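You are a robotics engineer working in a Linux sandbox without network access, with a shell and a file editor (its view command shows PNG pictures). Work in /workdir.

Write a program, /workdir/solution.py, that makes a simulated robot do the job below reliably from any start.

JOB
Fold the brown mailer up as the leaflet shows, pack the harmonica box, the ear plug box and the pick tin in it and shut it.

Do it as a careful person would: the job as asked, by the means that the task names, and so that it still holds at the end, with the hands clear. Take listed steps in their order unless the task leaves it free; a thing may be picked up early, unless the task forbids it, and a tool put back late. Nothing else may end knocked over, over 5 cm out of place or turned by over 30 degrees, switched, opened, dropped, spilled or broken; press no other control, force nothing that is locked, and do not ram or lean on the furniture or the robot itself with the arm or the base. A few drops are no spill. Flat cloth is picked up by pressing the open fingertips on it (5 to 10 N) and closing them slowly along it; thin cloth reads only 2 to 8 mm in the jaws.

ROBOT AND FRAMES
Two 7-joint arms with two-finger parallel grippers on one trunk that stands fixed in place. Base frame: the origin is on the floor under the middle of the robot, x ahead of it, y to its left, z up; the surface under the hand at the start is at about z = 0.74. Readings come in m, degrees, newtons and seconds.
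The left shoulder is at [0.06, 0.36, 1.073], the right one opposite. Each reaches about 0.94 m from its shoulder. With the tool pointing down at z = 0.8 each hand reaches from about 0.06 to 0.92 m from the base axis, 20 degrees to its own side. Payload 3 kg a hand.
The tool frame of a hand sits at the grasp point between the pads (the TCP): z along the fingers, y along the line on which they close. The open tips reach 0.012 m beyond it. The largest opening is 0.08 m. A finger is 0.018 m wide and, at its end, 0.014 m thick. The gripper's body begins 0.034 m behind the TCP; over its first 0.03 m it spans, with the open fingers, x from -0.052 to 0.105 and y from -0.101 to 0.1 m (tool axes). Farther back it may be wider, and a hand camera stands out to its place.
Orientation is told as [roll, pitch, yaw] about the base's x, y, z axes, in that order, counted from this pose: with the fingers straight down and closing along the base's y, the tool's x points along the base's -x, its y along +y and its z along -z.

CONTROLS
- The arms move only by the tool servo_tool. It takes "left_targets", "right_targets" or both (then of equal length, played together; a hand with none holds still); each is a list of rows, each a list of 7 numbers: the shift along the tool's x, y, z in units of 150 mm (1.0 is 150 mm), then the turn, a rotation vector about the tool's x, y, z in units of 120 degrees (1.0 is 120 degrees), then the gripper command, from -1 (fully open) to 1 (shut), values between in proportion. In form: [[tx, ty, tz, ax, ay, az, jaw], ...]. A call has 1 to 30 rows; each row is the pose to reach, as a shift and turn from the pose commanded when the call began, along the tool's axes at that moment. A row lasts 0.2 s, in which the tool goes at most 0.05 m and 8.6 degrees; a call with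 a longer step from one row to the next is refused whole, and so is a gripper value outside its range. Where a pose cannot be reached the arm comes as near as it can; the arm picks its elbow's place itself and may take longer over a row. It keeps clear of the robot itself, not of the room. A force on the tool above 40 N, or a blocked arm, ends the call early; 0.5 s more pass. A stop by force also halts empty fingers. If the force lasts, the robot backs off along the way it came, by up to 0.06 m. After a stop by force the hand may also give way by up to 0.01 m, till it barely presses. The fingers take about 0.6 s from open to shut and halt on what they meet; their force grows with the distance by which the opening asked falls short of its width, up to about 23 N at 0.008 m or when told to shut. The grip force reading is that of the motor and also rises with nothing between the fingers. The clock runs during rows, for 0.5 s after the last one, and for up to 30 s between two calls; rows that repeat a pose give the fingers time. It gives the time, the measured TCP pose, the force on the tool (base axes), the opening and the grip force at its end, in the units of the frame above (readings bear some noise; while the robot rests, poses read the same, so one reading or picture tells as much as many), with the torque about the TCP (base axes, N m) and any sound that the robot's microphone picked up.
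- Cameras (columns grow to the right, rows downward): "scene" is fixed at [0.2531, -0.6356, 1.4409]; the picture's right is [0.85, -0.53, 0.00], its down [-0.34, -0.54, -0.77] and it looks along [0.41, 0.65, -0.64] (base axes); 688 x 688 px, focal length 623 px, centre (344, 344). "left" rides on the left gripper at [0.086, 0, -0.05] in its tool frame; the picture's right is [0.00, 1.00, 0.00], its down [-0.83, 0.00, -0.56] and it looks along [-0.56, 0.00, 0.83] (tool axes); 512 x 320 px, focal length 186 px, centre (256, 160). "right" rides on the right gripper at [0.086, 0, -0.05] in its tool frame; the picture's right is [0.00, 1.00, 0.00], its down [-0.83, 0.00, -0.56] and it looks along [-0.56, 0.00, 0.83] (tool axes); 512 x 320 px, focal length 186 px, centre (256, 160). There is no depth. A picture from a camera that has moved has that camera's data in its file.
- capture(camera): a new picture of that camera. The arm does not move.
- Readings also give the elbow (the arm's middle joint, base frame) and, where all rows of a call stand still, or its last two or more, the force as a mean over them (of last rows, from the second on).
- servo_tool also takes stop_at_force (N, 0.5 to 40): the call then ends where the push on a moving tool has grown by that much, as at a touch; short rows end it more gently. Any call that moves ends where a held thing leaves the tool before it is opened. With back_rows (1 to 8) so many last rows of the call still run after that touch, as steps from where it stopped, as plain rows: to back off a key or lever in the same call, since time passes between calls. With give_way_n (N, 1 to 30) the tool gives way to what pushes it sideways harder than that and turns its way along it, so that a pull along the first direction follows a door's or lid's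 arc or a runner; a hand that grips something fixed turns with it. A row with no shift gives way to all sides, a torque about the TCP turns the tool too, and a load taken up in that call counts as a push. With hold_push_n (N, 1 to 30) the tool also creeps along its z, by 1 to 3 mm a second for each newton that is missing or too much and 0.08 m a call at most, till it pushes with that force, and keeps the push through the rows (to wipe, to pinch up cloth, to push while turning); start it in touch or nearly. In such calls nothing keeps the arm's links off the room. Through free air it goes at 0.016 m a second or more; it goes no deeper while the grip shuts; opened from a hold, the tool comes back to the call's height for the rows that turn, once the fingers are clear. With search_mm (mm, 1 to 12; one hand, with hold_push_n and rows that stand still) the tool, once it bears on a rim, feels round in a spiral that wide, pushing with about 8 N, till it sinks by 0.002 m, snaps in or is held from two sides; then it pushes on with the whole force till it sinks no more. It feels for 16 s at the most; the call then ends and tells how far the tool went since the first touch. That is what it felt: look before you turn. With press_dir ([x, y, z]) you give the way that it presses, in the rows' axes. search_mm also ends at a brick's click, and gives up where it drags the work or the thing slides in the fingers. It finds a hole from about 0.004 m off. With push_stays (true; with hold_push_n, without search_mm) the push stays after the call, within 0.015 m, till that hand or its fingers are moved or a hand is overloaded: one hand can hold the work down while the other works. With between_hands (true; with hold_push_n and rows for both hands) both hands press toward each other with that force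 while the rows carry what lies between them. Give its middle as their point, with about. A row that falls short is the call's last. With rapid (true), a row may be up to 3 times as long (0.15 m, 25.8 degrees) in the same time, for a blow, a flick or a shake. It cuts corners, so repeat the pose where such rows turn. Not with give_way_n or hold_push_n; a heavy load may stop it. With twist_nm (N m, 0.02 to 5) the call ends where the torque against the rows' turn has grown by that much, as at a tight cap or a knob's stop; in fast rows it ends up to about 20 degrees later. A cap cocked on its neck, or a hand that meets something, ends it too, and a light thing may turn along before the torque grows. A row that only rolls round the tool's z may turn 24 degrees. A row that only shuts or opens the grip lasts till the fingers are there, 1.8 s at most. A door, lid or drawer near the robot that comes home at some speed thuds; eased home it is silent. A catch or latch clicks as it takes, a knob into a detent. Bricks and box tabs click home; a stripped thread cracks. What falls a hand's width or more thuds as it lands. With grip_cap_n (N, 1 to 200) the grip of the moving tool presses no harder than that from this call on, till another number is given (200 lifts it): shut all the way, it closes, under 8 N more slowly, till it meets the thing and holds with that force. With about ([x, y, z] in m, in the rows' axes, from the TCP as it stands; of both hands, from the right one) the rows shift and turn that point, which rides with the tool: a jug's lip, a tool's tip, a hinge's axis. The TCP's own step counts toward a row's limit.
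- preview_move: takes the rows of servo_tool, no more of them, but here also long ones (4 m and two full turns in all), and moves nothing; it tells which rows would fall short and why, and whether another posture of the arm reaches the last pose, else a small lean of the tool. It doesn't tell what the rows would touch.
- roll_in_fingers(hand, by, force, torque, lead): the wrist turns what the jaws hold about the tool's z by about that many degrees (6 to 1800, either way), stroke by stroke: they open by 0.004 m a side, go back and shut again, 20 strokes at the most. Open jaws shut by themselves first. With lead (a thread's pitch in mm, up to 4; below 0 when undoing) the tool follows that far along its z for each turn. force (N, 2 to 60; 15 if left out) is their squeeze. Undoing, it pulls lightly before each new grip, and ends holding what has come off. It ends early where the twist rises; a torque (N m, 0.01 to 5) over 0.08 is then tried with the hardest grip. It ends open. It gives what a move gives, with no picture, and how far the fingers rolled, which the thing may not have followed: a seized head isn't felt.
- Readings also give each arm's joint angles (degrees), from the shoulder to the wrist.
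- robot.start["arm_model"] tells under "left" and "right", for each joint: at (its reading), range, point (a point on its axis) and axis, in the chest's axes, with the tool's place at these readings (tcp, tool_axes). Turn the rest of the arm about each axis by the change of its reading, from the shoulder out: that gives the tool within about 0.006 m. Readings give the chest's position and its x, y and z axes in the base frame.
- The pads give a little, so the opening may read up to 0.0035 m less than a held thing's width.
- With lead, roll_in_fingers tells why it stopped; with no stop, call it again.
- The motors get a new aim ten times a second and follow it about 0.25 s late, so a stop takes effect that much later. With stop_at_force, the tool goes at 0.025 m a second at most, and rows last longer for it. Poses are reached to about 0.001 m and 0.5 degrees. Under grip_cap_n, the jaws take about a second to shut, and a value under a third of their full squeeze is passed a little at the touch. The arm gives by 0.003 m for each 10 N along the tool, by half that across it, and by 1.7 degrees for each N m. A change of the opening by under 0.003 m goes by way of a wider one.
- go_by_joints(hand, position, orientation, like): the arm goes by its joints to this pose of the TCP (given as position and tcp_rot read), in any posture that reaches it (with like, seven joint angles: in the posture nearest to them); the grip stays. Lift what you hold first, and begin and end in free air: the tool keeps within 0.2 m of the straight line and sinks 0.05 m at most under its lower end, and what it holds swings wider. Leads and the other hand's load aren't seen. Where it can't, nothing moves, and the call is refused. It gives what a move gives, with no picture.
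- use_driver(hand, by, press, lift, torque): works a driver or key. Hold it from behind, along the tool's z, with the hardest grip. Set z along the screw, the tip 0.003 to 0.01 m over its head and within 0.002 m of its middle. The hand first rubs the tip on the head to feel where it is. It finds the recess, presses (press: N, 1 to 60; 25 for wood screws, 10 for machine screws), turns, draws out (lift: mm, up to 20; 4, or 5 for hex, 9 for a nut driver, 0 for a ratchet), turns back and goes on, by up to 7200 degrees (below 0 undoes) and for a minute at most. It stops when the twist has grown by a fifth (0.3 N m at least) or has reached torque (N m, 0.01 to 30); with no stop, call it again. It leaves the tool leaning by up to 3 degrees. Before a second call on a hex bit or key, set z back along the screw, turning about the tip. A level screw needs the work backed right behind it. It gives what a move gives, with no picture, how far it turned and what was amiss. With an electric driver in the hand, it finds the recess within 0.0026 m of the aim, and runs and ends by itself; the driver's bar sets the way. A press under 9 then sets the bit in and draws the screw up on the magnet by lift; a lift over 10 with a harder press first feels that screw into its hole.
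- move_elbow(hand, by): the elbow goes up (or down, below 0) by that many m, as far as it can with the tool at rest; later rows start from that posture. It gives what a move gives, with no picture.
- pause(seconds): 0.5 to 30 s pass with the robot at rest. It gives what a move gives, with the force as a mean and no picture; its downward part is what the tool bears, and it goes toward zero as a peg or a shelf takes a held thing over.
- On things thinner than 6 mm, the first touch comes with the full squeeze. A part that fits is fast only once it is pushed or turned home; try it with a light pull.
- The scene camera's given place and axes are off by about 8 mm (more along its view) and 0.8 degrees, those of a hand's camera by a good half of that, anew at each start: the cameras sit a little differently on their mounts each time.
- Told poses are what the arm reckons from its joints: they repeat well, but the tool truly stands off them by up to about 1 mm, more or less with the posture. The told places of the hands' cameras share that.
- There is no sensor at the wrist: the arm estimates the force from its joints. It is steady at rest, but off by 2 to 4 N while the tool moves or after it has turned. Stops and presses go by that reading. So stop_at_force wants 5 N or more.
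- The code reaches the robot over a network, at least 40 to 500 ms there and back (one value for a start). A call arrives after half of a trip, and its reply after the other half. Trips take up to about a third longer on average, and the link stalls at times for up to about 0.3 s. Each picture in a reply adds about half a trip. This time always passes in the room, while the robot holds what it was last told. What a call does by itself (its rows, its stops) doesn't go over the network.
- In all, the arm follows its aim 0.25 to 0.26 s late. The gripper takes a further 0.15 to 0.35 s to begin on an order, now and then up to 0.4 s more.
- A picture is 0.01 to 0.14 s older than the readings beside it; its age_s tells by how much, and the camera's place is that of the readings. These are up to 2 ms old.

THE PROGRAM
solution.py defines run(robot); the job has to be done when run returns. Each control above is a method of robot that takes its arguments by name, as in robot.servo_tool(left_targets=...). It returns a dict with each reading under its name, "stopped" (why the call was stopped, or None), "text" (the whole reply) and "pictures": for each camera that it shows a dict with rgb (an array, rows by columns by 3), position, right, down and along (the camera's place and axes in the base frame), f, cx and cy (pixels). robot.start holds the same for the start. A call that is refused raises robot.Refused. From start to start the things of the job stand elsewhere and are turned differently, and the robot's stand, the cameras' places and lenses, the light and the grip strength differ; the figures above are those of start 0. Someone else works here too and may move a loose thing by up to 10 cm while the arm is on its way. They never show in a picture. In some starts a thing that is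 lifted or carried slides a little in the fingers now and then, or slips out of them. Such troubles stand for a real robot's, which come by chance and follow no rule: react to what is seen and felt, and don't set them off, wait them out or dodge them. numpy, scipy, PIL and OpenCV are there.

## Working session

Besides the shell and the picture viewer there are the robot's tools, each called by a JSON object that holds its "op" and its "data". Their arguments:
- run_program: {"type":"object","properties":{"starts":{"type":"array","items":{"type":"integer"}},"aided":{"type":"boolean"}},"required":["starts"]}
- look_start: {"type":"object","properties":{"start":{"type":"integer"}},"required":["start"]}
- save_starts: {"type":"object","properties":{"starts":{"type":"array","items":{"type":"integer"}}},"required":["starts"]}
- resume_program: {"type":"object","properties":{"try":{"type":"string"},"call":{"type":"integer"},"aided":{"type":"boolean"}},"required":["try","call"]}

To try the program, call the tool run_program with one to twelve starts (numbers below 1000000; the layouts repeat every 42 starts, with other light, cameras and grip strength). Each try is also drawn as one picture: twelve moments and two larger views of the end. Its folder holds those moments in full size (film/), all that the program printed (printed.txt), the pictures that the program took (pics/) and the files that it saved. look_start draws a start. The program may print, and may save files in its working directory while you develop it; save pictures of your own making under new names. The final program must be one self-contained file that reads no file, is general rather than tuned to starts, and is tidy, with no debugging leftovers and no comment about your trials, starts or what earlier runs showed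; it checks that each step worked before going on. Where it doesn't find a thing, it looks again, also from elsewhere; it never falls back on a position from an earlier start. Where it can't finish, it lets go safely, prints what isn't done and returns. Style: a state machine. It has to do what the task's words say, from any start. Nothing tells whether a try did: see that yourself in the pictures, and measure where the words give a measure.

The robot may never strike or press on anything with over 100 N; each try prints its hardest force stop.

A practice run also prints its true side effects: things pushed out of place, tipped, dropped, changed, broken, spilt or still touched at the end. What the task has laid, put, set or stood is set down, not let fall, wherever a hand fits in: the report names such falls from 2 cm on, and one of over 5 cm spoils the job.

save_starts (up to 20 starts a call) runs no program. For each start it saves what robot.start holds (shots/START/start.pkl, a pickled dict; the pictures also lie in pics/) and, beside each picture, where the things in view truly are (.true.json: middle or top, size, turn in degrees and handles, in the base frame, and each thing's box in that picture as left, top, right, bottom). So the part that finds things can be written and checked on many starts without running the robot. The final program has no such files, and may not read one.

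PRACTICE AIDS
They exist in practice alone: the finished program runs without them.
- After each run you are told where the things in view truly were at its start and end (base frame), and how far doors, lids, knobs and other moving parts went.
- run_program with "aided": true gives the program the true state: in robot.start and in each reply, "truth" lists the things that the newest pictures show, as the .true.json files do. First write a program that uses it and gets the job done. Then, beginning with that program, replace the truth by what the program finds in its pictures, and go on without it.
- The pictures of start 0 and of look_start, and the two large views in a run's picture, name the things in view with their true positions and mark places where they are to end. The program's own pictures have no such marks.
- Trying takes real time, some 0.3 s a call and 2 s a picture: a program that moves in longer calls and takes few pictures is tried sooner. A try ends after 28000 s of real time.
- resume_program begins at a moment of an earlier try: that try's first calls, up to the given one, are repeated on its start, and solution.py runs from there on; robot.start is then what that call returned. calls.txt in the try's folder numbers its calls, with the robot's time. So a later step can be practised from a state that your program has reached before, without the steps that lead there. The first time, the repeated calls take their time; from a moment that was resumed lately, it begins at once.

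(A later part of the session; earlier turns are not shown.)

{"op": "run_program", "data": {"starts": [192,195,196,202,203,204,205,206,207,170,171,182], "aided": true}}

```text
start 192: the program ran to its end; ended at 705 s after 319 calls; force stops 0; side effects: none; picture: runs/061_start192/film.png
truly, at the start (base frame, m): brown mailer middle [0.487, 0.168, 0.741], turned -73.0 degrees; harmonica box middle [0.553, -0.143, 0.751], turned 178.0 degrees; brown mailer inside top [0.491, 0.169, 0.743], turned -73.0 degrees; ear plug box middle [0.428, -0.086, 0.749], turned -177.0 degrees; pick tin middle [0.647, -0.054, 0.748], turned -125.0 degrees; folded blue baby shirt middle [0.545, -0.295, 0.77], turned -89.0 degrees; folded grey baby shirt middle [0.553, -0.292, 0.75], turned -91.0 degrees; mailer leaflet middle [0.799, -0.225, 0.873], turned -90.0 degrees; brown mailer left outer wall middle [0.451, 0.288, 0.741], turned to -0.0 degrees (shut 90.0, open 0.0); brown mailer left back ear middle [0.537, 0.294, 0.741], turned to 0.0 degrees (shut 90.0, open 0.0); brown mailer back wall middle [0.569, 0.192, 0.741], turned to -0.0 degrees (shut 90.0, open 0.0); brown mailer left wall top middle [0.44, 0.326, 0.741], turned to 0.0 degrees (shut 90.0, open 0.0); brown mailer left front ear middle [0.376, 0.246, 0.741], turned to -0.0 degrees (shut 90.0, open 0.0); brown mailer front wall middle [0.405, 0.143, 0.741], turned to -0.0 degrees (shut 90.0, open 0.0); brown mailer left inner wall middle [0.429, 0.363, 0.741], turned to 0.0 degrees (shut 90.0, open 0.0); brown mailer left lid wing middle [0.618, 0.315, 0.741], turned to 0.0 degrees (shut 90.0, open 0.0)
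truly, at the end (base frame, m): brown mailer middle [0.478, 0.202, 0.741], turned -4.0 degrees; brown mailer lid middle [0.478, 0.202, 0.812], turned to 91.8 degrees (shut 90.0, open 0.0); brown mailer left wall top middle [0.393, 0.208, 0.815], turned to 82.4 degrees (shut 90.0, open 0.0); brown mailer back wall middle [0.482, 0.25, 0.778], turned to 90.9 degrees (shut 90.0, open 0.0); brown mailer right wall top middle [0.563, 0.196, 0.815], turned to 84.7 degrees (shut 90.0, open 0.0); brown mailer left inner wall middle [0.397, 0.207, 0.78], turned to 97.0 degrees (shut 90.0, open 0.0); brown mailer left outer wall middle [0.39, 0.208, 0.778], turned to 89.7 degrees (shut 90.0, open 0.0); brown mailer right inner wall middle [0.559, 0.196, 0.78], turned to 94.7 degrees (shut 90.0, open 0.0); brown mailer right outer wall middle [0.566, 0.195, 0.778], turned to 89.6 degrees (shut 90.0, open 0.0); brown mailer left front ear middle [0.391, 0.18, 0.777], turned to 89.4 degrees (shut 90.0, open 0.0); brown mailer tuck flap middle [0.475, 0.155, 0.777], turned to 87.8 degrees (shut 90.0, open 0.0); brown mailer front wall middle [0.475, 0.152, 0.778], turned to 89.4 degrees (shut 90.0, open 0.0); folded blue baby shirt middle [0.545, -0.295, 0.77], turned -89.0 degrees; folded grey baby shirt middle [0.553, -0.292, 0.75], turned -91.0 degrees; mailer leaflet middle [0.799, -0.225, 0.873], turned -90.0 degrees
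truly, parts that move: brown mailer left outer wall turns from 90 (shut) to 0 (open) degrees: -0 at the start, -3 to 90.3 on the way, 89.7 at the end; brown mailer left back ear turns from 90 (shut) to 0 (open) degrees: 0 at the start, -43.6 to 142.8 on the way, 89.4 at the end; brown mailer back wall turns from 90 (shut) to 0 (open) degrees: -0 at the start, -0 to 152.3 on the way, 90.9 at the end; brown mailer left wall top turns from 90 (shut) to 0 (open) degrees: 0 at the start, -2.4 to 98.8 on the way, 82.4 at the end; brown mailer left front ear turns from 90 (shut) to 0 (open) degrees: -0 at the start, -0 to 147.8 on the way, 89.4 at the end; brown mailer front wall turns from 90 (shut) to 0 (open) degrees: -0 at the start, -0 to 117.3 on the way, 89.4 at the end; brown mailer left inner wall turns from 90 (shut) to 0 (open) degrees: 0 at the start, -2.3 to 110.7 on the way, 97 at the end; brown mailer left lid wing turns from 90 (shut) to 0 (open) degrees: 0 at the start, -1.5 to 162.2 on the way, 93.3 at the end
The mailer is folded, packed and shut.

start 195: the program ran to its end; ended at 422 s after 155 calls; force stops 0; side effects: none; picture: runs/061_start195/film.png
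truly, at the start (base frame, m): brown mailer middle [0.508, 0.179, 0.741], turned -78.0 degrees; harmonica box middle [0.623, -0.137, 0.751], turned 177.0 degrees; brown mailer inside top [0.512, 0.18, 0.743], turned -78.0 degrees; ear plug box middle [0.459, -0.113, 0.749], turned 117.0 degrees; pick tin middle [0.656, -0.025, 0.748], turned -36.0 degrees; folded blue baby shirt middle [0.595, -0.295, 0.77], turned -89.0 degrees; brown mailer left outer wall middle [0.481, 0.301, 0.741], turned to -0.0 degrees (shut 90.0, open 0.0); brown mailer left back ear middle [0.567, 0.301, 0.741], turned to 0.0 degrees (shut 90.0, open 0.0); brown mailer left wall top middle [0.473, 0.34, 0.741], turned to 0.0 degrees (shut 90.0, open 0.0); folded grey baby shirt middle [0.603, -0.292, 0.75], turned -91.0 degrees; brown mailer left front ear middle [0.404, 0.265, 0.741], turned to -0.0 degrees (shut 90.0, open 0.0); brown mailer back wall middle [0.592, 0.198, 0.741], turned to -0.0 degrees (shut 90.0, open 0.0); brown mailer front wall middle [0.425, 0.161, 0.741], turned to -0.0 degrees (shut 90.0, open 0.0); brown mailer left inner wall middle [0.464, 0.378, 0.741], turned to 0.0 degrees (shut 90.0, open 0.0); mailer leaflet middle [0.843, -0.207, 0.873], turned -90.0 degrees; brown mailer right inner wall middle [0.552, -0.02, 0.741], turned to 0.0 degrees (shut 90.0, open 0.0)
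truly, at the end (base frame, m): brown mailer middle [0.507, 0.226, 0.741], turned -88.0 degrees; harmonica box middle [0.623, -0.137, 0.751], turned 177.0 degrees; brown mailer inside top [0.511, 0.226, 0.743], turned -88.0 degrees; ear plug box middle [0.459, -0.113, 0.749], turned 117.0 degrees; pick tin middle [0.656, -0.025, 0.748], turned -36.0 degrees; brown mailer tuck flap middle [0.57, 0.228, 0.942], turned to 0.8 degrees (shut 90.0, open 0.0); brown mailer left lid wing middle [0.562, 0.332, 0.86], turned to -1.2 degrees (shut 90.0, open 0.0); brown mailer lid middle [0.565, 0.228, 0.862], turned to 1.0 degrees (shut 90.0, open 0.0); brown mailer left inner wall middle [0.504, 0.33, 0.826], turned to 34.7 degrees (shut 90.0, open 0.0); brown mailer right lid wing middle [0.568, 0.124, 0.86], turned to -1.2 degrees (shut 90.0, open 0.0); brown mailer left wall top middle [0.503, 0.359, 0.802], turned to 56.9 degrees (shut 90.0, open 0.0); brown mailer right front ear middle [0.467, 0.138, 0.782], turned to 85.3 degrees (shut 90.0, open 0.0); brown mailer left front ear middle [0.462, 0.311, 0.782], turned to 86.7 degrees (shut 90.0, open 0.0); brown mailer left back ear middle [0.535, 0.314, 0.778], turned to 84.0 degrees (shut 90.0, open 0.0); brown mailer left outer wall middle [0.503, 0.338, 0.77], turned to 51.1 degrees (shut 90.0, open 0.0); brown mailer right back ear middle [0.54, 0.138, 0.778], turned to 77.6 degrees (shut 90.0, open 0.0)
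truly, parts that move: brown mailer left outer wall turns from 90 (shut) to 0 (open) degrees: -0 at the start, -3 to 90.3 on the way, 51.1 at the end; brown mailer left back ear turns from 90 (shut) to 0 (open) degrees: 0 at the start, -42 to 143.4 on the way, 84 at the end; brown mailer left wall top turns from 90 (shut) to 0 (open) degrees: 0 at the start, -2.7 to 98.8 on the way, 56.9 at the end; brown mailer left front ear turns from 90 (shut) to 0 (open) degrees: -0 at the start, -0 to 147.5 on the way, 86.7 at the end; brown mailer back wall turns from 90 (shut) to 0 (open) degrees: -0 at the start, -0 to 152 on the way, 85.1 at the end; brown mailer front wall turns from 90 (shut) to 0 (open) degrees: -0 at the start, -0 to 118.4 on the way, 67.9 at the end; brown mailer left inner wall turns from 90 (shut) to 0 (open) degrees: 0 at the start, -2.5 to 67.2 on the way, 34.7 at the end; brown mailer right inner wall turns from 90 (shut) to 0 (open) degrees: 0 at the start, -0.2 to 0.8 on the way, 0.1 at the end
Stopped at "roll in the left wall": a pose is out of reach.
Not done: roll in the left wall, roll in the right wall, fold the right wing, fold the left wing, open the lid, turn the box, pack the ear plug box, pack the pick tin, pack the harmonica box, bring the lid over, tuck the flap in, press the lid shut, take the hands away

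start 196: the program ran to its end; ended at 681 s after 303 calls; force stops 0; side effects: none; picture: runs/061_start196/film.png
truly, at the start (base frame, m): brown mailer middle [0.579, 0.151, 0.741], turned -123.0 degrees; harmonica box middle [0.502, -0.191, 0.751], turned -165.0 degrees; brown mailer inside top [0.582, 0.148, 0.743], turned -123.0 degrees; ear plug box middle [0.45, -0.106, 0.749], turned -111.0 degrees; pick tin middle [0.666, -0.144, 0.748], turned 153.0 degrees; brown mailer front wall middle [0.507, 0.197, 0.741], turned to -0.0 degrees (shut 90.0, open 0.0); folded blue baby shirt middle [0.595, -0.345, 0.77], turned -89.0 degrees; brown mailer right front ear middle [0.45, 0.107, 0.741], turned to -0.0 degrees (shut 90.0, open 0.0); brown mailer left front ear middle [0.567, 0.286, 0.741], turned to -0.0 degrees (shut 90.0, open 0.0); folded grey baby shirt middle [0.603, -0.342, 0.75], turned -91.0 degrees; mailer leaflet middle [0.829, -0.351, 0.873], turned -91.0 degrees; brown mailer right outer wall middle [0.51, 0.046, 0.741], turned to -0.0 degrees (shut 90.0, open 0.0); brown mailer left outer wall middle [0.647, 0.255, 0.741], turned to -0.0 degrees (shut 90.0, open 0.0); brown mailer back wall middle [0.65, 0.104, 0.741], turned to -0.0 degrees (shut 90.0, open 0.0); brown mailer right wall top middle [0.488, 0.013, 0.741], turned to 0.0 degrees (shut 90.0, open 0.0); brown mailer left wall top middle [0.669, 0.289, 0.741], turned to 0.0 degrees (shut 90.0, open 0.0)
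truly, at the end (base frame, m): brown mailer lid middle [0.508, 0.204, 0.812], turned to 91.8 degrees (shut 90.0, open 0.0); brown mailer left wall top middle [0.423, 0.209, 0.815], turned to 81.7 degrees (shut 90.0, open 0.0); brown mailer back wall middle [0.511, 0.252, 0.778], turned to 91.0 degrees (shut 90.0, open 0.0); brown mailer right wall top middle [0.593, 0.199, 0.815], turned to 82.0 degrees (shut 90.0, open 0.0); brown mailer left inner wall middle [0.427, 0.209, 0.78], turned to 97.7 degrees (shut 90.0, open 0.0); brown mailer left outer wall middle [0.419, 0.209, 0.778], turned to 89.7 degrees (shut 90.0, open 0.0); brown mailer right inner wall middle [0.589, 0.199, 0.78], turned to 97.4 degrees (shut 90.0, open 0.0); brown mailer right outer wall middle [0.596, 0.198, 0.778], turned to 89.7 degrees (shut 90.0, open 0.0); brown mailer tuck flap middle [0.505, 0.158, 0.777], turned to 87.8 degrees (shut 90.0, open 0.0); brown mailer left front ear middle [0.421, 0.181, 0.777], turned to 89.4 degrees (shut 90.0, open 0.0); brown mailer front wall middle [0.505, 0.155, 0.778], turned to 89.4 degrees (shut 90.0, open 0.0); folded blue baby shirt middle [0.595, -0.345, 0.77], turned -89.0 degrees; folded grey baby shirt middle [0.603, -0.342, 0.75], turned -91.0 degrees
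truly, parts that move: brown mailer front wall turns from 90 (shut) to 0 (open) degrees: -0 at the start, -0 to 117.9 on the way, 89.4 at the end; brown mailer right front ear turns from 90 (shut) to 0 (open) degrees: -0 at the start, -0 to 147.5 on the way, 89.4 at the end; brown mailer left front ear turns from 90 (shut) to 0 (open) degrees: -0 at the start, -0 to 146.9 on the way, 89.4 at the end; brown mailer right outer wall turns from 90 (shut) to 0 (open) degrees: -0 at the start, -2.6 to 90.3 on the way, 89.7 at the end; brown mailer left outer wall turns from 90 (shut) to 0 (open) degrees: -0 at the start, -2.7 to 90.3 on the way, 89.7 at the end; brown mailer back wall turns from 90 (shut) to 0 (open) degrees: -0 at the start, -0 to 150.9 on the way, 91 at the end; brown mailer right wall top turns from 90 (shut) to 0 (open) degrees: 0 at the start, -1.3 to 95.6 on the way, 82 at the end; brown mailer left wall top turns from 90 (shut) to 0 (open) degrees: 0 at the start, -2.6 to 93.8 on the way, 81.7 at the end
The mailer is folded, packed and shut.

start 202: the program ran to its end; ended at 746 s after 301 calls; force stops 0; side effects: none; picture: runs/061_start202/film.png
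truly, at the start (base frame, m): brown mailer middle [0.455, 0.249, 0.741], turned -85.0 degrees; harmonica box middle [0.564, -0.082, 0.751], turned -172.0 degrees; brown mailer inside top [0.459, 0.25, 0.743], turned -85.0 degrees; ear plug box middle [0.347, -0.078, 0.749], turned 162.0 degrees; pick tin middle [0.439, -0.074, 0.748], turned -40.0 degrees; folded blue baby shirt middle [0.495, -0.245, 0.77], turned -89.0 degrees; mailer leaflet middle [0.741, -0.18, 0.873], turned -88.0 degrees; folded grey baby shirt middle [0.503, -0.242, 0.75], turned -91.0 degrees; brown mailer right inner wall middle [0.472, 0.046, 0.741], turned to 0.0 degrees (shut 90.0, open 0.0); brown mailer front wall middle [0.37, 0.242, 0.741], turned to -0.0 degrees (shut 90.0, open 0.0); brown mailer left outer wall middle [0.445, 0.374, 0.741], turned to -0.0 degrees (shut 90.0, open 0.0); brown mailer left front ear middle [0.363, 0.348, 0.741], turned to -0.0 degrees (shut 90.0, open 0.0); brown mailer back wall middle [0.541, 0.257, 0.741], turned to -0.0 degrees (shut 90.0, open 0.0); brown mailer left wall top middle [0.441, 0.414, 0.741], turned to -0.0 degrees (shut 90.0, open 0.0); brown mailer left back ear middle [0.53, 0.363, 0.741], turned to 0.0 degrees (shut 90.0, open 0.0); brown mailer right wall top middle [0.469, 0.085, 0.741], turned to 0.0 degrees (shut 90.0, open 0.0)
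truly, at the end (base frame, m): brown mailer middle [0.481, 0.207, 0.741], turned -4.0 degrees; brown mailer lid middle [0.481, 0.207, 0.812], turned to 92.0 degrees (shut 90.0, open 0.0); brown mailer left wall top middle [0.396, 0.213, 0.815], turned to 82.7 degrees (shut 90.0, open 0.0); brown mailer back wall middle [0.485, 0.255, 0.778], turned to 90.7 degrees (shut 90.0, open 0.0); brown mailer right wall top middle [0.566, 0.2, 0.815], turned to 82.4 degrees (shut 90.0, open 0.0); brown mailer left lid wing middle [0.407, 0.216, 0.786], turned to 95.1 degrees (shut 90.0, open 0.0); brown mailer left back ear middle [0.398, 0.24, 0.776], turned to 89.4 degrees (shut 90.0, open 0.0); brown mailer left inner wall middle [0.4, 0.213, 0.78], turned to 96.7 degrees (shut 90.0, open 0.0); brown mailer left outer wall middle [0.393, 0.213, 0.778], turned to 89.7 degrees (shut 90.0, open 0.0); brown mailer right inner wall middle [0.562, 0.201, 0.78], turned to 97.0 degrees (shut 90.0, open 0.0); folded blue baby shirt middle [0.495, -0.245, 0.77], turned -89.0 degrees; brown mailer right outer wall middle [0.569, 0.2, 0.778], turned to 89.7 degrees (shut 90.0, open 0.0); brown mailer tuck flap middle [0.478, 0.161, 0.777], turned to 87.6 degrees (shut 90.0, open 0.0); brown mailer front wall middle [0.477, 0.158, 0.778], turned to 89.7 degrees (shut 90.0, open 0.0); folded grey baby shirt middle [0.503, -0.242, 0.75], turned -91.0 degrees; mailer leaflet middle [0.741, -0.18, 0.873], turned -88.0 degrees
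truly, parts that move: brown mailer right inner wall turns from 90 (shut) to 0 (open) degrees: 0 at the start, -1 to 110.2 on the way, 97 at the end; brown mailer front wall turns from 90 (shut) to 0 (open) degrees: -0 at the start, -0 to 117.7 on the way, 89.7 at the end; brown mailer left outer wall turns from 90 (shut) to 0 (open) degrees: -0 at the start, -3.7 to 90.3 on the way, 89.7 at the end; brown mailer left front ear turns from 90 (shut) to 0 (open) degrees: -0 at the start, -0 to 146.4 on the way, 89.4 at the end; brown mailer back wall turns from 90 (shut) to 0 (open) degrees: -0 at the start, -0 to 153 on the way, 90.7 at the end; brown mailer left wall top turns from 90 (shut) to 0 (open) degrees: -0 at the start, -3.4 to 99.5 on the way, 82.7 at the end; brown mailer left back ear turns from 90 (shut) to 0 (open) degrees: 0 at the start, -46.2 to 142 on the way, 89.4 at the end; brown mailer right wall top turns from 90 (shut) to 0 (open) degrees: 0 at the start, -1.2 to 98.5 on the way, 82.4 at the end
The mailer is folded, packed and shut.

start 203: the program ran to its end; ended at 755 s after 307 calls; force stops 0; side effects: none; picture: runs/061_start203/film.png
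truly, at the start (base frame, m): brown mailer middle [0.532, 0.147, 0.741], turned -101.0 degrees; harmonica box middle [0.564, -0.185, 0.751], turned 2.0 degrees; brown mailer inside top [0.536, 0.146, 0.743], turned -101.0 degrees; ear plug box middle [0.451, -0.163, 0.749], turned -148.0 degrees; pick tin middle [0.633, -0.084, 0.748], turned -108.0 degrees; folded blue baby shirt middle [0.545, -0.345, 0.77], turned -89.0 degrees; brown mailer left outer wall middle [0.555, 0.27, 0.741], turned to -0.0 degrees (shut 90.0, open 0.0); brown mailer left wall top middle [0.563, 0.309, 0.741], turned to 0.0 degrees (shut 90.0, open 0.0); brown mailer left front ear middle [0.469, 0.267, 0.741], turned to -0.0 degrees (shut 90.0, open 0.0); folded grey baby shirt middle [0.553, -0.342, 0.75], turned -91.0 degrees; brown mailer left inner wall middle [0.57, 0.347, 0.741], turned to 0.0 degrees (shut 90.0, open 0.0); brown mailer left back ear middle [0.634, 0.236, 0.741], turned to 0.0 degrees (shut 90.0, open 0.0); brown mailer front wall middle [0.448, 0.163, 0.741], turned to -0.0 degrees (shut 90.0, open 0.0); brown mailer back wall middle [0.616, 0.131, 0.741], turned to -0.0 degrees (shut 90.0, open 0.0); mailer leaflet middle [0.789, -0.3, 0.873], turned -91.0 degrees; brown mailer left lid wing middle [0.717, 0.218, 0.741], turned to 0.0 degrees (shut 90.0, open 0.0)
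truly, at the end (base frame, m): brown mailer middle [0.478, 0.205, 0.741], turned -5.0 degrees; brown mailer lid middle [0.478, 0.205, 0.812], turned to 92.1 degrees (shut 90.0, open 0.0); brown mailer left wall top middle [0.393, 0.212, 0.815], turned to 79.8 degrees (shut 90.0, open 0.0); brown mailer back wall middle [0.482, 0.253, 0.778], turned to 90.6 degrees (shut 90.0, open 0.0); brown mailer right wall top middle [0.563, 0.198, 0.815], turned to 81.2 degrees (shut 90.0, open 0.0); brown mailer left lid wing middle [0.404, 0.214, 0.786], turned to 95.6 degrees (shut 90.0, open 0.0); brown mailer left inner wall middle [0.397, 0.211, 0.78], turned to 99.6 degrees (shut 90.0, open 0.0); brown mailer left outer wall middle [0.39, 0.212, 0.778], turned to 89.7 degrees (shut 90.0, open 0.0); brown mailer right inner wall middle [0.559, 0.198, 0.78], turned to 98.2 degrees (shut 90.0, open 0.0); brown mailer right outer wall middle [0.566, 0.197, 0.778], turned to 89.7 degrees (shut 90.0, open 0.0); brown mailer left front ear middle [0.391, 0.184, 0.777], turned to 89.4 degrees (shut 90.0, open 0.0); brown mailer tuck flap middle [0.474, 0.159, 0.777], turned to 87.6 degrees (shut 90.0, open 0.0); brown mailer front wall middle [0.474, 0.156, 0.778], turned to 89.7 degrees (shut 90.0, open 0.0); folded blue baby shirt middle [0.545, -0.345, 0.77], turned -89.0 degrees; folded grey baby shirt middle [0.553, -0.342, 0.75], turned -91.0 degrees; mailer leaflet middle [0.789, -0.3, 0.873], turned -91.0 degrees
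truly, parts that move: brown mailer left outer wall turns from 90 (shut) to 0 (open) degrees: -0 at the start, -1.5 to 90.3 on the way, 89.7 at the end; brown mailer left wall top turns from 90 (shut) to 0 (open) degrees: 0 at the start, -4.7 to 93.6 on the way, 79.8 at the end; brown mailer left front ear turns from 90 (shut) to 0 (open) degrees: -0 at the start, -0 to 152.3 on the way, 89.4 at the end; brown mailer left inner wall turns from 90 (shut) to 0 (open) degrees: 0 at the start, -4.7 to 111.2 on the way, 99.6 at the end; brown mailer left back ear turns from 90 (shut) to 0 (open) degrees: 0 at the start, -37.7 to 138.7 on the way, 89.4 at the end; brown mailer front wall turns from 90 (shut) to 0 (open) degrees: -0 at the start, -0 to 118.6 on the way, 89.7 at the end; brown mailer back wall turns from 90 (shut) to 0 (open) degrees: -0 at the start, -0 to 150.9 on the way, 90.6 at the end; brown mailer left lid wing turns from 90 (shut) to 0 (open) degrees: 0 at the start, -1.5 to 160.5 on the way, 95.6 at the end
The mailer is folded, packed and shut.

start 204: the program ran to its end; ended at 398 s after 142 calls; force stops 0; side effects: none; picture: runs/061_start204/film.png
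truly, at the start (base frame, m): brown mailer middle [0.545, 0.105, 0.741], turned -83.0 degrees; harmonica box middle [0.641, -0.188, 0.751], turned -14.0 degrees; brown mailer inside top [0.549, 0.105, 0.743], turned -83.0 degrees; ear plug box middle [0.459, -0.184, 0.749], turned -162.0 degrees; pick tin middle [0.458, -0.087, 0.748], turned -134.0 degrees; folded blue baby shirt middle [0.595, -0.345, 0.77], turned -89.0 degrees; brown mailer left front ear middle [0.449, 0.2, 0.741], turned to -0.0 degrees (shut 90.0, open 0.0); brown mailer left outer wall middle [0.53, 0.229, 0.741], turned to -0.0 degrees (shut 90.0, open 0.0); brown mailer left wall top middle [0.525, 0.268, 0.741], turned to 0.0 degrees (shut 90.0, open 0.0); brown mailer left inner wall middle [0.52, 0.307, 0.741], turned to 0.0 degrees (shut 90.0, open 0.0); folded grey baby shirt middle [0.603, -0.342, 0.75], turned -91.0 degrees; brown mailer left back ear middle [0.615, 0.221, 0.741], turned to 0.0 degrees (shut 90.0, open 0.0); brown mailer front wall middle [0.461, 0.094, 0.741], turned to -0.0 degrees (shut 90.0, open 0.0); brown mailer back wall middle [0.63, 0.116, 0.741], turned to -0.0 degrees (shut 90.0, open 0.0); brown mailer right inner wall middle [0.571, -0.097, 0.741], turned to 0.0 degrees (shut 90.0, open 0.0); mailer leaflet middle [0.831, -0.301, 0.873], turned -88.0 degrees
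truly, at the end (base frame, m): brown mailer middle [0.526, 0.232, 0.741], turned -90.0 degrees; harmonica box middle [0.641, -0.188, 0.751], turned -14.0 degrees; brown mailer inside top [0.53, 0.232, 0.743], turned -90.0 degrees; ear plug box middle [0.459, -0.184, 0.749], turned -162.0 degrees; pick tin middle [0.458, -0.087, 0.748], turned -134.0 degrees; brown mailer tuck flap middle [0.59, 0.232, 0.942], turned to 0.8 degrees (shut 90.0, open 0.0); brown mailer left lid wing middle [0.584, 0.336, 0.86], turned to -1.2 degrees (shut 90.0, open 0.0); brown mailer lid middle [0.585, 0.232, 0.862], turned to 1.1 degrees (shut 90.0, open 0.0); brown mailer left inner wall middle [0.525, 0.335, 0.826], turned to 35.3 degrees (shut 90.0, open 0.0); brown mailer right lid wing middle [0.586, 0.128, 0.86], turned to -1.1 degrees (shut 90.0, open 0.0); brown mailer left wall top middle [0.525, 0.365, 0.801], turned to 57.1 degrees (shut 90.0, open 0.0); brown mailer right front ear middle [0.484, 0.146, 0.782], turned to 88.4 degrees (shut 90.0, open 0.0); brown mailer left front ear middle [0.483, 0.317, 0.782], turned to 88.7 degrees (shut 90.0, open 0.0); brown mailer left back ear middle [0.556, 0.32, 0.778], turned to 81.9 degrees (shut 90.0, open 0.0); brown mailer left outer wall middle [0.525, 0.343, 0.77], turned to 50.8 degrees (shut 90.0, open 0.0); brown mailer right back ear middle [0.557, 0.143, 0.778], turned to 80.8 degrees (shut 90.0, open 0.0)
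truly, parts that move: brown mailer left front ear turns from 90 (shut) to 0 (open) degrees: -0 at the start, -0 to 150.4 on the way, 88.7 at the end; brown mailer left outer wall turns from 90 (shut) to 0 (open) degrees: -0 at the start, -2.9 to 90.3 on the way, 50.8 at the end; brown mailer left wall top turns from 90 (shut) to 0 (open) degrees: 0 at the start, -2.7 to 98 on the way, 57.1 at the end; brown mailer left inner wall turns from 90 (shut) to 0 (open) degrees: 0 at the start, -2.5 to 65 on the way, 35.3 at the end; brown mailer left back ear turns from 90 (shut) to 0 (open) degrees: 0 at the start, -46.3 to 139.4 on the way, 81.9 at the end; brown mailer front wall turns from 90 (shut) to 0 (open) degrees: -0 at the start, -0 to 117.6 on the way, 67.6 at the end; brown mailer back wall turns from 90 (shut) to 0 (open) degrees: -0 at the start, -0 to 153 on the way, 84.9 at the end; brown mailer right inner wall turns from 90 (shut) to 0 (open) degrees: 0 at the start, -0.2 to 0.6 on the way, 0.1 at the end
Stopped at "roll in the left wall": a pose is out of reach.
Not done: roll in the left wall, roll in the right wall, fold the right wing, fold the left wing, open the lid, turn the box, pack the ear plug box, pack the pick tin, pack the harmonica box, bring the lid over, tuck the flap in, press the lid shut, take the hands away

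start 205: the program ran to its end; ended at 684 s after 294 calls; force stops 0; side effects: none; picture: runs/061_start205/film.png
truly, at the start (base frame, m): brown mailer middle [0.582, 0.15, 0.741], turned -93.0 degrees; harmonica box middle [0.544, -0.181, 0.751], turned -2.0 degrees; brown mailer inside top [0.586, 0.15, 0.743], turned -93.0 degrees; ear plug box middle [0.449, -0.129, 0.749], turned 93.0 degrees; pick tin middle [0.676, -0.115, 0.748], turned -73.0 degrees; folded blue baby shirt middle [0.595, -0.345, 0.77], turned -89.0 degrees; brown mailer right inner wall middle [0.573, -0.053, 0.741], turned to 0.0 degrees (shut 90.0, open 0.0); folded grey baby shirt middle [0.603, -0.342, 0.75], turned -91.0 degrees; brown mailer right wall top middle [0.575, -0.014, 0.741], turned to 0.0 degrees (shut 90.0, open 0.0); brown mailer front wall middle [0.497, 0.154, 0.741], turned to -0.0 degrees (shut 90.0, open 0.0); brown mailer right outer wall middle [0.576, 0.026, 0.741], turned to -0.0 degrees (shut 90.0, open 0.0); brown mailer right front ear middle [0.493, 0.048, 0.741], turned to -0.0 degrees (shut 90.0, open 0.0); brown mailer left front ear middle [0.503, 0.261, 0.741], turned to -0.0 degrees (shut 90.0, open 0.0); brown mailer left outer wall middle [0.588, 0.275, 0.741], turned to -0.0 degrees (shut 90.0, open 0.0); mailer leaflet middle [0.849, -0.245, 0.873], turned -91.0 degrees; brown mailer back wall middle [0.668, 0.147, 0.741], turned to -0.0 degrees (shut 90.0, open 0.0)
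truly, at the end (base frame, m): brown mailer middle [0.504, 0.202, 0.741], turned -5.0 degrees; brown mailer lid middle [0.504, 0.202, 0.812], turned to 91.8 degrees (shut 90.0, open 0.0); brown mailer left wall top middle [0.419, 0.209, 0.815], turned to 83.6 degrees (shut 90.0, open 0.0); brown mailer back wall middle [0.508, 0.25, 0.778], turned to 90.9 degrees (shut 90.0, open 0.0); brown mailer right wall top middle [0.589, 0.195, 0.815], turned to 81.1 degrees (shut 90.0, open 0.0); brown mailer left lid wing middle [0.429, 0.211, 0.786], turned to 93.2 degrees (shut 90.0, open 0.0); brown mailer left inner wall middle [0.423, 0.209, 0.78], turned to 95.8 degrees (shut 90.0, open 0.0); brown mailer left outer wall middle [0.416, 0.209, 0.778], turned to 89.7 degrees (shut 90.0, open 0.0); brown mailer right inner wall middle [0.585, 0.195, 0.78], turned to 98.3 degrees (shut 90.0, open 0.0); brown mailer right outer wall middle [0.592, 0.195, 0.778], turned to 89.7 degrees (shut 90.0, open 0.0); brown mailer left front ear middle [0.417, 0.181, 0.777], turned to 89.4 degrees (shut 90.0, open 0.0); brown mailer tuck flap middle [0.501, 0.156, 0.777], turned to 87.8 degrees (shut 90.0, open 0.0); brown mailer front wall middle [0.5, 0.153, 0.778], turned to 89.5 degrees (shut 90.0, open 0.0); folded blue baby shirt middle [0.595, -0.345, 0.77], turned -89.0 degrees; folded grey baby shirt middle [0.603, -0.342, 0.75], turned -91.0 degrees
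truly, parts that move: brown mailer right inner wall turns from 90 (shut) to 0 (open) degrees: 0 at the start, -1.3 to 111.6 on the way, 98.3 at the end; brown mailer right wall top turns from 90 (shut) to 0 (open) degrees: 0 at the start, -1.4 to 97.8 on the way, 81.1 at the end; brown mailer front wall turns from 90 (shut) to 0 (open) degrees: -0 at the start, -0 to 118.4 on the way, 89.5 at the end; brown mailer right outer wall turns from 90 (shut) to 0 (open) degrees: -0 at the start, -2.5 to 90.3 on the way, 89.7 at the end; brown mailer right front ear turns from 90 (shut) to 0 (open) degrees: -0 at the start, -0 to 148.8 on the way, 89.4 at the end; brown mailer left front ear turns from 90 (shut) to 0 (open) degrees: -0 at the start, -0 to 148.4 on the way, 89.4 at the end; brown mailer left outer wall turns from 90 (shut) to 0 (open) degrees: -0 at the start, -3 to 90.3 on the way, 89.7 at the end; brown mailer back wall turns from 90 (shut) to 0 (open) degrees: -0 at the start, -0 to 151.3 on the way, 90.9 at the end
The mailer is folded, packed and shut.

start 206: the program ran to its end; ended at 701 s after 286 calls; force stops 0; side effects: none; picture: runs/061_start206/film.png
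truly, at the start (base frame, m): brown mailer middle [0.49, 0.21, 0.741], turned -66.0 degrees; harmonica box middle [0.436, -0.121, 0.751], turned 168.0 degrees; brown mailer inside top [0.494, 0.212, 0.743], turned -66.0 degrees; ear plug box middle [0.364, -0.041, 0.749], turned -80.0 degrees; pick tin middle [0.53, -0.071, 0.748], turned -101.0 degrees; mailer leaflet middle [0.749, -0.225, 0.873], turned -90.0 degrees; folded blue baby shirt middle [0.495, -0.295, 0.77], turned -89.0 degrees; brown mailer right inner wall middle [0.574, 0.024, 0.741], turned to 0.0 degrees (shut 90.0, open 0.0); folded grey baby shirt middle [0.503, -0.292, 0.75], turned -91.0 degrees; brown mailer left back ear middle [0.523, 0.342, 0.741], turned to 0.0 degrees (shut 90.0, open 0.0); brown mailer left outer wall middle [0.439, 0.324, 0.741], turned to -0.0 degrees (shut 90.0, open 0.0); brown mailer left wall top middle [0.422, 0.36, 0.741], turned to 0.0 degrees (shut 90.0, open 0.0); brown mailer right wall top middle [0.558, 0.06, 0.741], turned to 0.0 degrees (shut 90.0, open 0.0); brown mailer back wall middle [0.568, 0.245, 0.741], turned to -0.0 degrees (shut 90.0, open 0.0); brown mailer left inner wall middle [0.406, 0.396, 0.741], turned to 0.0 degrees (shut 90.0, open 0.0); brown mailer left front ear middle [0.37, 0.273, 0.741], turned to -0.0 degrees (shut 90.0, open 0.0)
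truly, at the end (base frame, m): brown mailer lid middle [0.479, 0.205, 0.812], turned to 91.9 degrees (shut 90.0, open 0.0); brown mailer left wall top middle [0.394, 0.211, 0.815], turned to 81.7 degrees (shut 90.0, open 0.0); brown mailer back wall middle [0.483, 0.253, 0.778], turned to 90.8 degrees (shut 90.0, open 0.0); brown mailer right wall top middle [0.564, 0.198, 0.815], turned to 81.7 degrees (shut 90.0, open 0.0); brown mailer left lid wing middle [0.404, 0.214, 0.786], turned to 93.3 degrees (shut 90.0, open 0.0); brown mailer left inner wall middle [0.398, 0.211, 0.78], turned to 97.7 degrees (shut 90.0, open 0.0); brown mailer left outer wall middle [0.391, 0.211, 0.778], turned to 89.7 degrees (shut 90.0, open 0.0); brown mailer right inner wall middle [0.561, 0.199, 0.78], turned to 97.6 degrees (shut 90.0, open 0.0); brown mailer right outer wall middle [0.568, 0.198, 0.778], turned to 89.7 degrees (shut 90.0, open 0.0); brown mailer tuck flap middle [0.476, 0.159, 0.777], turned to 87.7 degrees (shut 90.0, open 0.0); brown mailer front wall middle [0.476, 0.156, 0.778], turned to 89.5 degrees (shut 90.0, open 0.0); folded blue baby shirt middle [0.495, -0.295, 0.77], turned -89.0 degrees; folded grey baby shirt middle [0.503, -0.292, 0.75], turned -91.0 degrees; mailer leaflet middle [0.749, -0.225, 0.873], turned -90.0 degrees
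truly, parts that move: brown mailer right inner wall turns from 90 (shut) to 0 (open) degrees: 0 at the start, -1.6 to 111.9 on the way, 97.6 at the end; brown mailer left back ear turns from 90 (shut) to 0 (open) degrees: 0 at the start, -39.9 to 140.3 on the way, 89.4 at the end; brown mailer left outer wall turns from 90 (shut) to 0 (open) degrees: -0 at the start, -3.3 to 90.3 on the way, 89.7 at the end; brown mailer left wall top turns from 90 (shut) to 0 (open) degrees: 0 at the start, -2.8 to 96.7 on the way, 81.7 at the end; brown mailer right wall top turns from 90 (shut) to 0 (open) degrees: 0 at the start, -1.7 to 98.6 on the way, 81.7 at the end; brown mailer back wall turns from 90 (shut) to 0 (open) degrees: -0 at the start, -0 to 151.4 on the way, 90.8 at the end; brown mailer left inner wall turns from 90 (shut) to 0 (open) degrees: 0 at the start, -2.6 to 112 on the way, 97.7 at the end; brown mailer left front ear turns from 90 (shut) to 0 (open) degrees: -0 at the start, -0 to 147.4 on the way, 89.4 at the end
The mailer is folded, packed and shut.

start 207: the program ran to its end; ended at 829 s after 312 calls; force stops 1, the hardest at 40 N; side effects: none; picture: runs/061_start207/film.png
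truly, at the start (base frame, m): brown mailer middle [0.508, 0.236, 0.741], turned -98.0 degrees; harmonica box middle [0.547, -0.034, 0.751], turned 172.0 degrees; brown mailer inside top [0.512, 0.235, 0.743], turned -98.0 degrees; ear plug box middle [0.404, -0.021, 0.749], turned -133.0 degrees; pick tin middle [0.635, 0.054, 0.748], turned 128.0 degrees; brown mailer left back ear middle [0.606, 0.33, 0.741], turned to 0.0 degrees (shut 90.0, open 0.0); brown mailer left outer wall middle [0.525, 0.36, 0.741], turned to -0.0 degrees (shut 90.0, open 0.0); brown mailer left wall top middle [0.53, 0.399, 0.741], turned to 0.0 degrees (shut 90.0, open 0.0); brown mailer left inner wall middle [0.535, 0.438, 0.741], turned to 0.0 degrees (shut 90.0, open 0.0); brown mailer left lid wing middle [0.689, 0.316, 0.741], turned to 0.0 degrees (shut 90.0, open 0.0); brown mailer back wall middle [0.593, 0.224, 0.741], turned to -0.0 degrees (shut 90.0, open 0.0); brown mailer left front ear middle [0.439, 0.353, 0.741], turned to -0.0 degrees (shut 90.0, open 0.0); folded blue baby shirt middle [0.545, -0.195, 0.77], turned -89.0 degrees; brown mailer lid middle [0.676, 0.213, 0.741], turned to -0.0 degrees (shut 90.0, open 0.0); brown mailer front wall middle [0.424, 0.247, 0.741], turned to -0.0 degrees (shut 90.0, open 0.0); folded grey baby shirt middle [0.553, -0.192, 0.75], turned -91.0 degrees
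truly, at the end (base frame, m): brown mailer lid middle [0.479, 0.234, 0.812], turned to 91.8 degrees (shut 90.0, open 0.0); brown mailer left wall top middle [0.394, 0.239, 0.815], turned to 81.1 degrees (shut 90.0, open 0.0); brown mailer back wall middle [0.482, 0.282, 0.778], turned to 91.0 degrees (shut 90.0, open 0.0); brown mailer right wall top middle [0.564, 0.227, 0.815], turned to 82.7 degrees (shut 90.0, open 0.0); brown mailer left lid wing middle [0.405, 0.242, 0.786], turned to 94.9 degrees (shut 90.0, open 0.0); brown mailer left inner wall middle [0.398, 0.239, 0.78], turned to 98.3 degrees (shut 90.0, open 0.0); brown mailer left outer wall middle [0.391, 0.24, 0.778], turned to 89.7 degrees (shut 90.0, open 0.0); brown mailer right inner wall middle [0.56, 0.227, 0.78], turned to 96.7 degrees (shut 90.0, open 0.0); folded blue baby shirt middle [0.545, -0.195, 0.77], turned -89.0 degrees; brown mailer right outer wall middle [0.567, 0.227, 0.778], turned to 89.7 degrees (shut 90.0, open 0.0); brown mailer left front ear middle [0.392, 0.212, 0.777], turned to 89.4 degrees (shut 90.0, open 0.0); brown mailer tuck flap middle [0.476, 0.187, 0.777], turned to 87.8 degrees (shut 90.0, open 0.0); brown mailer front wall middle [0.475, 0.184, 0.778], turned to 89.4 degrees (shut 90.0, open 0.0); folded grey baby shirt middle [0.553, -0.192, 0.75], turned -91.0 degrees; mailer leaflet middle [0.791, -0.125, 0.873], turned -87.0 degrees; red baby shirt middle [0.584, -0.476, 0.76], its own corners (two of the hem, then the upper outer ends) [[0.519, -0.485, 0.742], [0.527, -0.454, 0.748], [0.533, -0.4, 0.741], [0.612, -0.51, 0.741]], the middle of its top edge [0.595, -0.411, 0.742], 30% lying open
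truly, parts that move: brown mailer left back ear turns from 90 (shut) to 0 (open) degrees: 0 at the start, -35.4 to 140.9 on the way, 89.4 at the end; brown mailer left outer wall turns from 90 (shut) to 0 (open) degrees: -0 at the start, -3.5 to 90.3 on the way, 89.7 at the end; brown mailer left wall top turns from 90 (shut) to 0 (open) degrees: 0 at the start, -3.3 to 95.7 on the way, 81.1 at the end; brown mailer left inner wall turns from 90 (shut) to 0 (open) degrees: 0 at the start, -3.2 to 111.8 on the way, 98.3 at the end; brown mailer left lid wing turns from 90 (shut) to 0 (open) degrees: 0 at the start, -1.5 to 158.9 on the way, 94.9 at the end; brown mailer back wall turns from 90 (shut) to 0 (open) degrees: -0 at the start, -0 to 150.3 on the way, 91 at the end; brown mailer left front ear turns from 90 (shut) to 0 (open) degrees: -0 at the start, -0 to 150 on the way, 89.4 at the end; brown mailer lid turns from 90 (shut) to 0 (open) degrees: -0 at the start, -114.1 to 91.8 on the way, 91.8 at the end
The mailer is folded, packed and shut.

start 170: the program ran to its end; ended at 666 s after 299 calls; force stops 0; side effects: none; picture: runs/061_start170/film.png
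truly, at the start (base frame, m): brown mailer middle [0.528, 0.143, 0.741], turned -104.0 degrees; harmonica box middle [0.526, -0.119, 0.751], turned 1.0 degrees; brown mailer inside top [0.532, 0.142, 0.743], turned -104.0 degrees; ear plug box middle [0.411, -0.1, 0.749], turned 154.0 degrees; pick tin middle [0.643, -0.091, 0.748], turned -88.0 degrees; folded blue baby shirt middle [0.545, -0.295, 0.77], turned -89.0 degrees; folded grey baby shirt middle [0.553, -0.292, 0.75], turned -91.0 degrees; mailer leaflet middle [0.792, -0.234, 0.873], turned -93.0 degrees; brown mailer left back ear middle [0.635, 0.225, 0.741], turned to 0.0 degrees (shut 90.0, open 0.0); brown mailer left lid wing middle [0.716, 0.202, 0.741], turned to 0.0 degrees (shut 90.0, open 0.0); brown mailer left outer wall middle [0.558, 0.264, 0.741], turned to -0.0 degrees (shut 90.0, open 0.0); brown mailer right inner wall middle [0.479, -0.055, 0.741], turned to 0.0 degrees (shut 90.0, open 0.0); brown mailer left wall top middle [0.568, 0.302, 0.741], turned to 0.0 degrees (shut 90.0, open 0.0); brown mailer back wall middle [0.611, 0.122, 0.741], turned to -0.0 degrees (shut 90.0, open 0.0); brown mailer left inner wall middle [0.578, 0.34, 0.741], turned to 0.0 degrees (shut 90.0, open 0.0); brown mailer lid middle [0.692, 0.101, 0.741], turned to -0.0 degrees (shut 90.0, open 0.0)
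truly, at the end (base frame, m): brown mailer middle [0.479, 0.204, 0.741], turned -4.0 degrees; brown mailer lid middle [0.479, 0.205, 0.812], turned to 91.8 degrees (shut 90.0, open 0.0); brown mailer left wall top middle [0.394, 0.21, 0.815], turned to 84.6 degrees (shut 90.0, open 0.0); brown mailer back wall middle [0.483, 0.253, 0.778], turned to 91.0 degrees (shut 90.0, open 0.0); brown mailer right wall top middle [0.564, 0.199, 0.815], turned to 81.7 degrees (shut 90.0, open 0.0); brown mailer left inner wall middle [0.398, 0.21, 0.78], turned to 94.8 degrees (shut 90.0, open 0.0); brown mailer left outer wall middle [0.391, 0.211, 0.778], turned to 89.6 degrees (shut 90.0, open 0.0); brown mailer right inner wall middle [0.56, 0.199, 0.78], turned to 97.7 degrees (shut 90.0, open 0.0); brown mailer right outer wall middle [0.567, 0.198, 0.778], turned to 89.7 degrees (shut 90.0, open 0.0); brown mailer left front ear middle [0.392, 0.183, 0.777], turned to 89.4 degrees (shut 90.0, open 0.0); brown mailer tuck flap middle [0.476, 0.158, 0.777], turned to 87.8 degrees (shut 90.0, open 0.0); brown mailer front wall middle [0.476, 0.155, 0.778], turned to 89.4 degrees (shut 90.0, open 0.0); folded blue baby shirt middle [0.545, -0.295, 0.77], turned -89.0 degrees; folded grey baby shirt middle [0.553, -0.292, 0.75], turned -91.0 degrees; mailer leaflet middle [0.792, -0.234, 0.873], turned -93.0 degrees
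truly, parts that move: brown mailer left back ear turns from 90 (shut) to 0 (open) degrees: 0 at the start, -42.1 to 143.8 on the way, 89.4 at the end; brown mailer left lid wing turns from 90 (shut) to 0 (open) degrees: 0 at the start, -1.5 to 158 on the way, 93.9 at the end; brown mailer left outer wall turns from 90 (shut) to 0 (open) degrees: -0 at the start, -2.1 to 90.3 on the way, 89.6 at the end; brown mailer right inner wall turns from 90 (shut) to 0 (open) degrees: 0 at the start, -1.4 to 111.4 on the way, 97.7 at the end; brown mailer left wall top turns from 90 (shut) to 0 (open) degrees: 0 at the start, -4.5 to 98.2 on the way, 84.6 at the end; brown mailer back wall turns from 90 (shut) to 0 (open) degrees: -0 at the start, -0 to 152 on the way, 91 at the end; brown mailer left inner wall turns from 90 (shut) to 0 (open) degrees: 0 at the start, -4.4 to 109 on the way, 94.8 at the end; brown mailer lid turns from 90 (shut) to 0 (open) degrees: -0 at the start, -114.3 to 91.9 on the way, 91.8 at the end
The mailer is folded, packed and shut.

start 171: the program ran to its end; ended at 704 s after 311 calls; force stops 0; side effects: none; picture: runs/061_start171/film.png
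truly, at the start (base frame, m): brown mailer middle [0.577, 0.256, 0.741], turned -110.0 degrees; harmonica box middle [0.564, -0.05, 0.751], turned -1.0 degrees; brown mailer inside top [0.581, 0.254, 0.743], turned -110.0 degrees; ear plug box middle [0.449, -0.05, 0.749], turned -106.0 degrees; pick tin middle [0.671, -0.008, 0.748], turned 79.0 degrees; brown mailer left front ear middle [0.535, 0.384, 0.741], turned to -0.0 degrees (shut 90.0, open 0.0); brown mailer front wall middle [0.497, 0.285, 0.741], turned to -0.0 degrees (shut 90.0, open 0.0); brown mailer left outer wall middle [0.62, 0.373, 0.741], turned to -0.0 degrees (shut 90.0, open 0.0); brown mailer left wall top middle [0.634, 0.41, 0.741], turned to 0.0 degrees (shut 90.0, open 0.0); brown mailer left inner wall middle [0.648, 0.447, 0.741], turned to 0.0 degrees (shut 90.0, open 0.0); folded blue baby shirt middle [0.595, -0.195, 0.77], turned -89.0 degrees; brown mailer right inner wall middle [0.507, 0.064, 0.741], turned to 0.0 degrees (shut 90.0, open 0.0); brown mailer left back ear middle [0.693, 0.327, 0.741], turned to 0.0 degrees (shut 90.0, open 0.0); brown mailer right front ear middle [0.462, 0.184, 0.741], turned to -0.0 degrees (shut 90.0, open 0.0); folded grey baby shirt middle [0.603, -0.192, 0.75], turned -91.0 degrees; brown mailer back wall middle [0.658, 0.226, 0.741], turned to -0.0 degrees (shut 90.0, open 0.0)
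truly, at the end (base frame, m): brown mailer lid middle [0.508, 0.205, 0.812], turned to 91.7 degrees (shut 90.0, open 0.0); brown mailer left wall top middle [0.423, 0.211, 0.815], turned to 82.0 degrees (shut 90.0, open 0.0); brown mailer back wall middle [0.511, 0.253, 0.778], turned to 90.9 degrees (shut 90.0, open 0.0); brown mailer right wall top middle [0.593, 0.199, 0.815], turned to 81.7 degrees (shut 90.0, open 0.0); brown mailer left lid wing middle [0.433, 0.213, 0.786], turned to 93.8 degrees (shut 90.0, open 0.0); brown mailer left inner wall middle [0.427, 0.211, 0.78], turned to 97.3 degrees (shut 90.0, open 0.0); brown mailer left outer wall middle [0.42, 0.211, 0.778], turned to 89.7 degrees (shut 90.0, open 0.0); brown mailer right inner wall middle [0.589, 0.2, 0.78], turned to 97.7 degrees (shut 90.0, open 0.0); brown mailer right outer wall middle [0.596, 0.199, 0.778], turned to 89.7 degrees (shut 90.0, open 0.0); brown mailer left front ear middle [0.421, 0.183, 0.777], turned to 89.4 degrees (shut 90.0, open 0.0); brown mailer tuck flap middle [0.505, 0.159, 0.777], turned to 87.9 degrees (shut 90.0, open 0.0); brown mailer front wall middle [0.504, 0.156, 0.778], turned to 89.4 degrees (shut 90.0, open 0.0); folded blue baby shirt middle [0.595, -0.195, 0.77], turned -89.0 degrees; folded grey baby shirt middle [0.603, -0.192, 0.75], turned -91.0 degrees; mailer leaflet middle [0.844, -0.136, 0.873], turned -90.0 degrees
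truly, parts that move: brown mailer left front ear turns from 90 (shut) to 0 (open) degrees: -0 at the start, -0 to 149.1 on the way, 89.4 at the end; brown mailer front wall turns from 90 (shut) to 0 (open) degrees: -0 at the start, -0 to 117.4 on the way, 89.4 at the end; brown mailer left outer wall turns from 90 (shut) to 0 (open) degrees: -0 at the start, -3 to 90.3 on the way, 89.7 at the end; brown mailer left wall top turns from 90 (shut) to 0 (open) degrees: 0 at the start, -3.2 to 97 on the way, 82 at the end; brown mailer left inner wall turns from 90 (shut) to 0 (open) degrees: 0 at the start, -3 to 109.8 on the way, 97.3 at the end; brown mailer right inner wall turns from 90 (shut) to 0 (open) degrees: 0 at the start, -1.6 to 112.2 on the way, 97.7 at the end; brown mailer left back ear turns from 90 (shut) to 0 (open) degrees: 0 at the start, -42.8 to 140.3 on the way, 89.4 at the end; brown mailer right front ear turns from 90 (shut) to 0 (open) degrees: -0 at the start, -0 to 149 on the way, 89.4 at the end
The mailer is folded, packed and shut.

start 182: the program ran to its end; ended at 684 s after 280 calls; force stops 3, the hardest at 52 N; side effects: none; picture: runs/061_start182/film.png
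truly, at the start (base frame, m): brown mailer middle [0.538, 0.067, 0.741], turned 15.0 degrees; harmonica box middle [0.481, -0.146, 0.751], turned 87.0 degrees; brown mailer inside top [0.537, 0.071, 0.743], turned 15.0 degrees; ear plug box middle [0.358, -0.156, 0.749], turned -72.0 degrees; pick tin middle [0.587, -0.135, 0.748], turned -30.0 degrees; brown mailer right lid wing middle [0.595, 0.256, 0.741], turned to 0.0 degrees (shut 90.0, open 0.0); brown mailer lid middle [0.495, 0.231, 0.741], turned to -0.0 degrees (shut 90.0, open 0.0); folded blue baby shirt middle [0.495, -0.345, 0.77], turned -89.0 degrees; brown mailer right back ear middle [0.62, 0.176, 0.741], turned to 0.0 degrees (shut 90.0, open 0.0); brown mailer back wall middle [0.516, 0.15, 0.741], turned to -0.0 degrees (shut 90.0, open 0.0); brown mailer tuck flap middle [0.474, 0.308, 0.741], turned to -0.0 degrees (shut 90.0, open 0.0); folded grey baby shirt middle [0.503, -0.342, 0.75], turned -91.0 degrees; brown mailer right outer wall middle [0.659, 0.099, 0.741], turned to -0.0 degrees (shut 90.0, open 0.0); brown mailer left lid wing middle [0.395, 0.203, 0.741], turned to 0.0 degrees (shut 90.0, open 0.0); brown mailer left back ear middle [0.414, 0.121, 0.741], turned to 0.0 degrees (shut 90.0, open 0.0); brown mailer right wall top middle [0.698, 0.11, 0.741], turned to 0.0 degrees (shut 90.0, open 0.0)
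truly, at the end (base frame, m): brown mailer middle [0.479, 0.203, 0.741], turned -5.0 degrees; harmonica box middle [0.48, 0.1, 0.751], turned 21.0 degrees; brown mailer inside top [0.48, 0.207, 0.743], turned -5.0 degrees; ear plug box middle [0.46, 0.209, 0.752], turned -94.0 degrees; pick tin middle [0.508, 0.199, 0.751], turned 86.0 degrees; brown mailer tuck flap middle [0.491, 0.349, 0.877], turned to 68.8 degrees (shut 90.0, open 0.0); brown mailer right wall top middle [0.564, 0.196, 0.815], turned to 81.7 degrees (shut 90.0, open 0.0); brown mailer front wall middle [0.475, 0.155, 0.778], turned to 90.9 degrees (shut 90.0, open 0.0); brown mailer left wall top middle [0.394, 0.21, 0.815], turned to 82.4 degrees (shut 90.0, open 0.0); brown mailer right lid wing middle [0.562, 0.287, 0.854], turned to 93.9 degrees (shut 90.0, open 0.0); brown mailer right inner wall middle [0.56, 0.196, 0.78], turned to 97.7 degrees (shut 90.0, open 0.0); brown mailer left lid wing middle [0.412, 0.3, 0.854], turned to 94.1 degrees (shut 90.0, open 0.0); brown mailer right outer wall middle [0.567, 0.196, 0.778], turned to 89.7 degrees (shut 90.0, open 0.0); brown mailer left inner wall middle [0.398, 0.21, 0.78], turned to 97.0 degrees (shut 90.0, open 0.0); brown mailer lid middle [0.487, 0.303, 0.829], turned to -66.4 degrees (shut 90.0, open 0.0); brown mailer left outer wall middle [0.391, 0.21, 0.778], turned to 89.7 degrees (shut 90.0, open 0.0)
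truly, parts that move: brown mailer right lid wing turns from 90 (shut) to 0 (open) degrees: 0 at the start, -1.5 to 159.3 on the way, 93.9 at the end; brown mailer lid turns from 90 (shut) to 0 (open) degrees: -0 at the start, -113.5 to 9.1 on the way, -66.4 at the end; brown mailer right back ear turns from 90 (shut) to 0 (open) degrees: 0 at the start, -41.9 to 141.6 on the way, 89.4 at the end; brown mailer back wall turns from 90 (shut) to 0 (open) degrees: -0 at the start, -0 to 151.9 on the way, 84.9 at the end; brown mailer tuck flap turns from 90 (shut) to 0 (open) degrees: -0 at the start, -0 to 119.1 on the way, 68.8 at the end; brown mailer right outer wall turns from 90 (shut) to 0 (open) degrees: -0 at the start, -1.9 to 90.3 on the way, 89.7 at the end; brown mailer left lid wing turns from 90 (shut) to 0 (open) degrees: 0 at the start, -1.6 to 160.1 on the way, 94.1 at the end; brown mailer left back ear turns from 90 (shut) to 0 (open) degrees: 0 at the start, -41.9 to 142.4 on the way, 89.4 at the end
Stopped at "pack the harmonica box": a hand is blocked.
Not done: pack the harmonica box, bring the lid over, tuck the flap in, press the lid shut, take the hands away
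```

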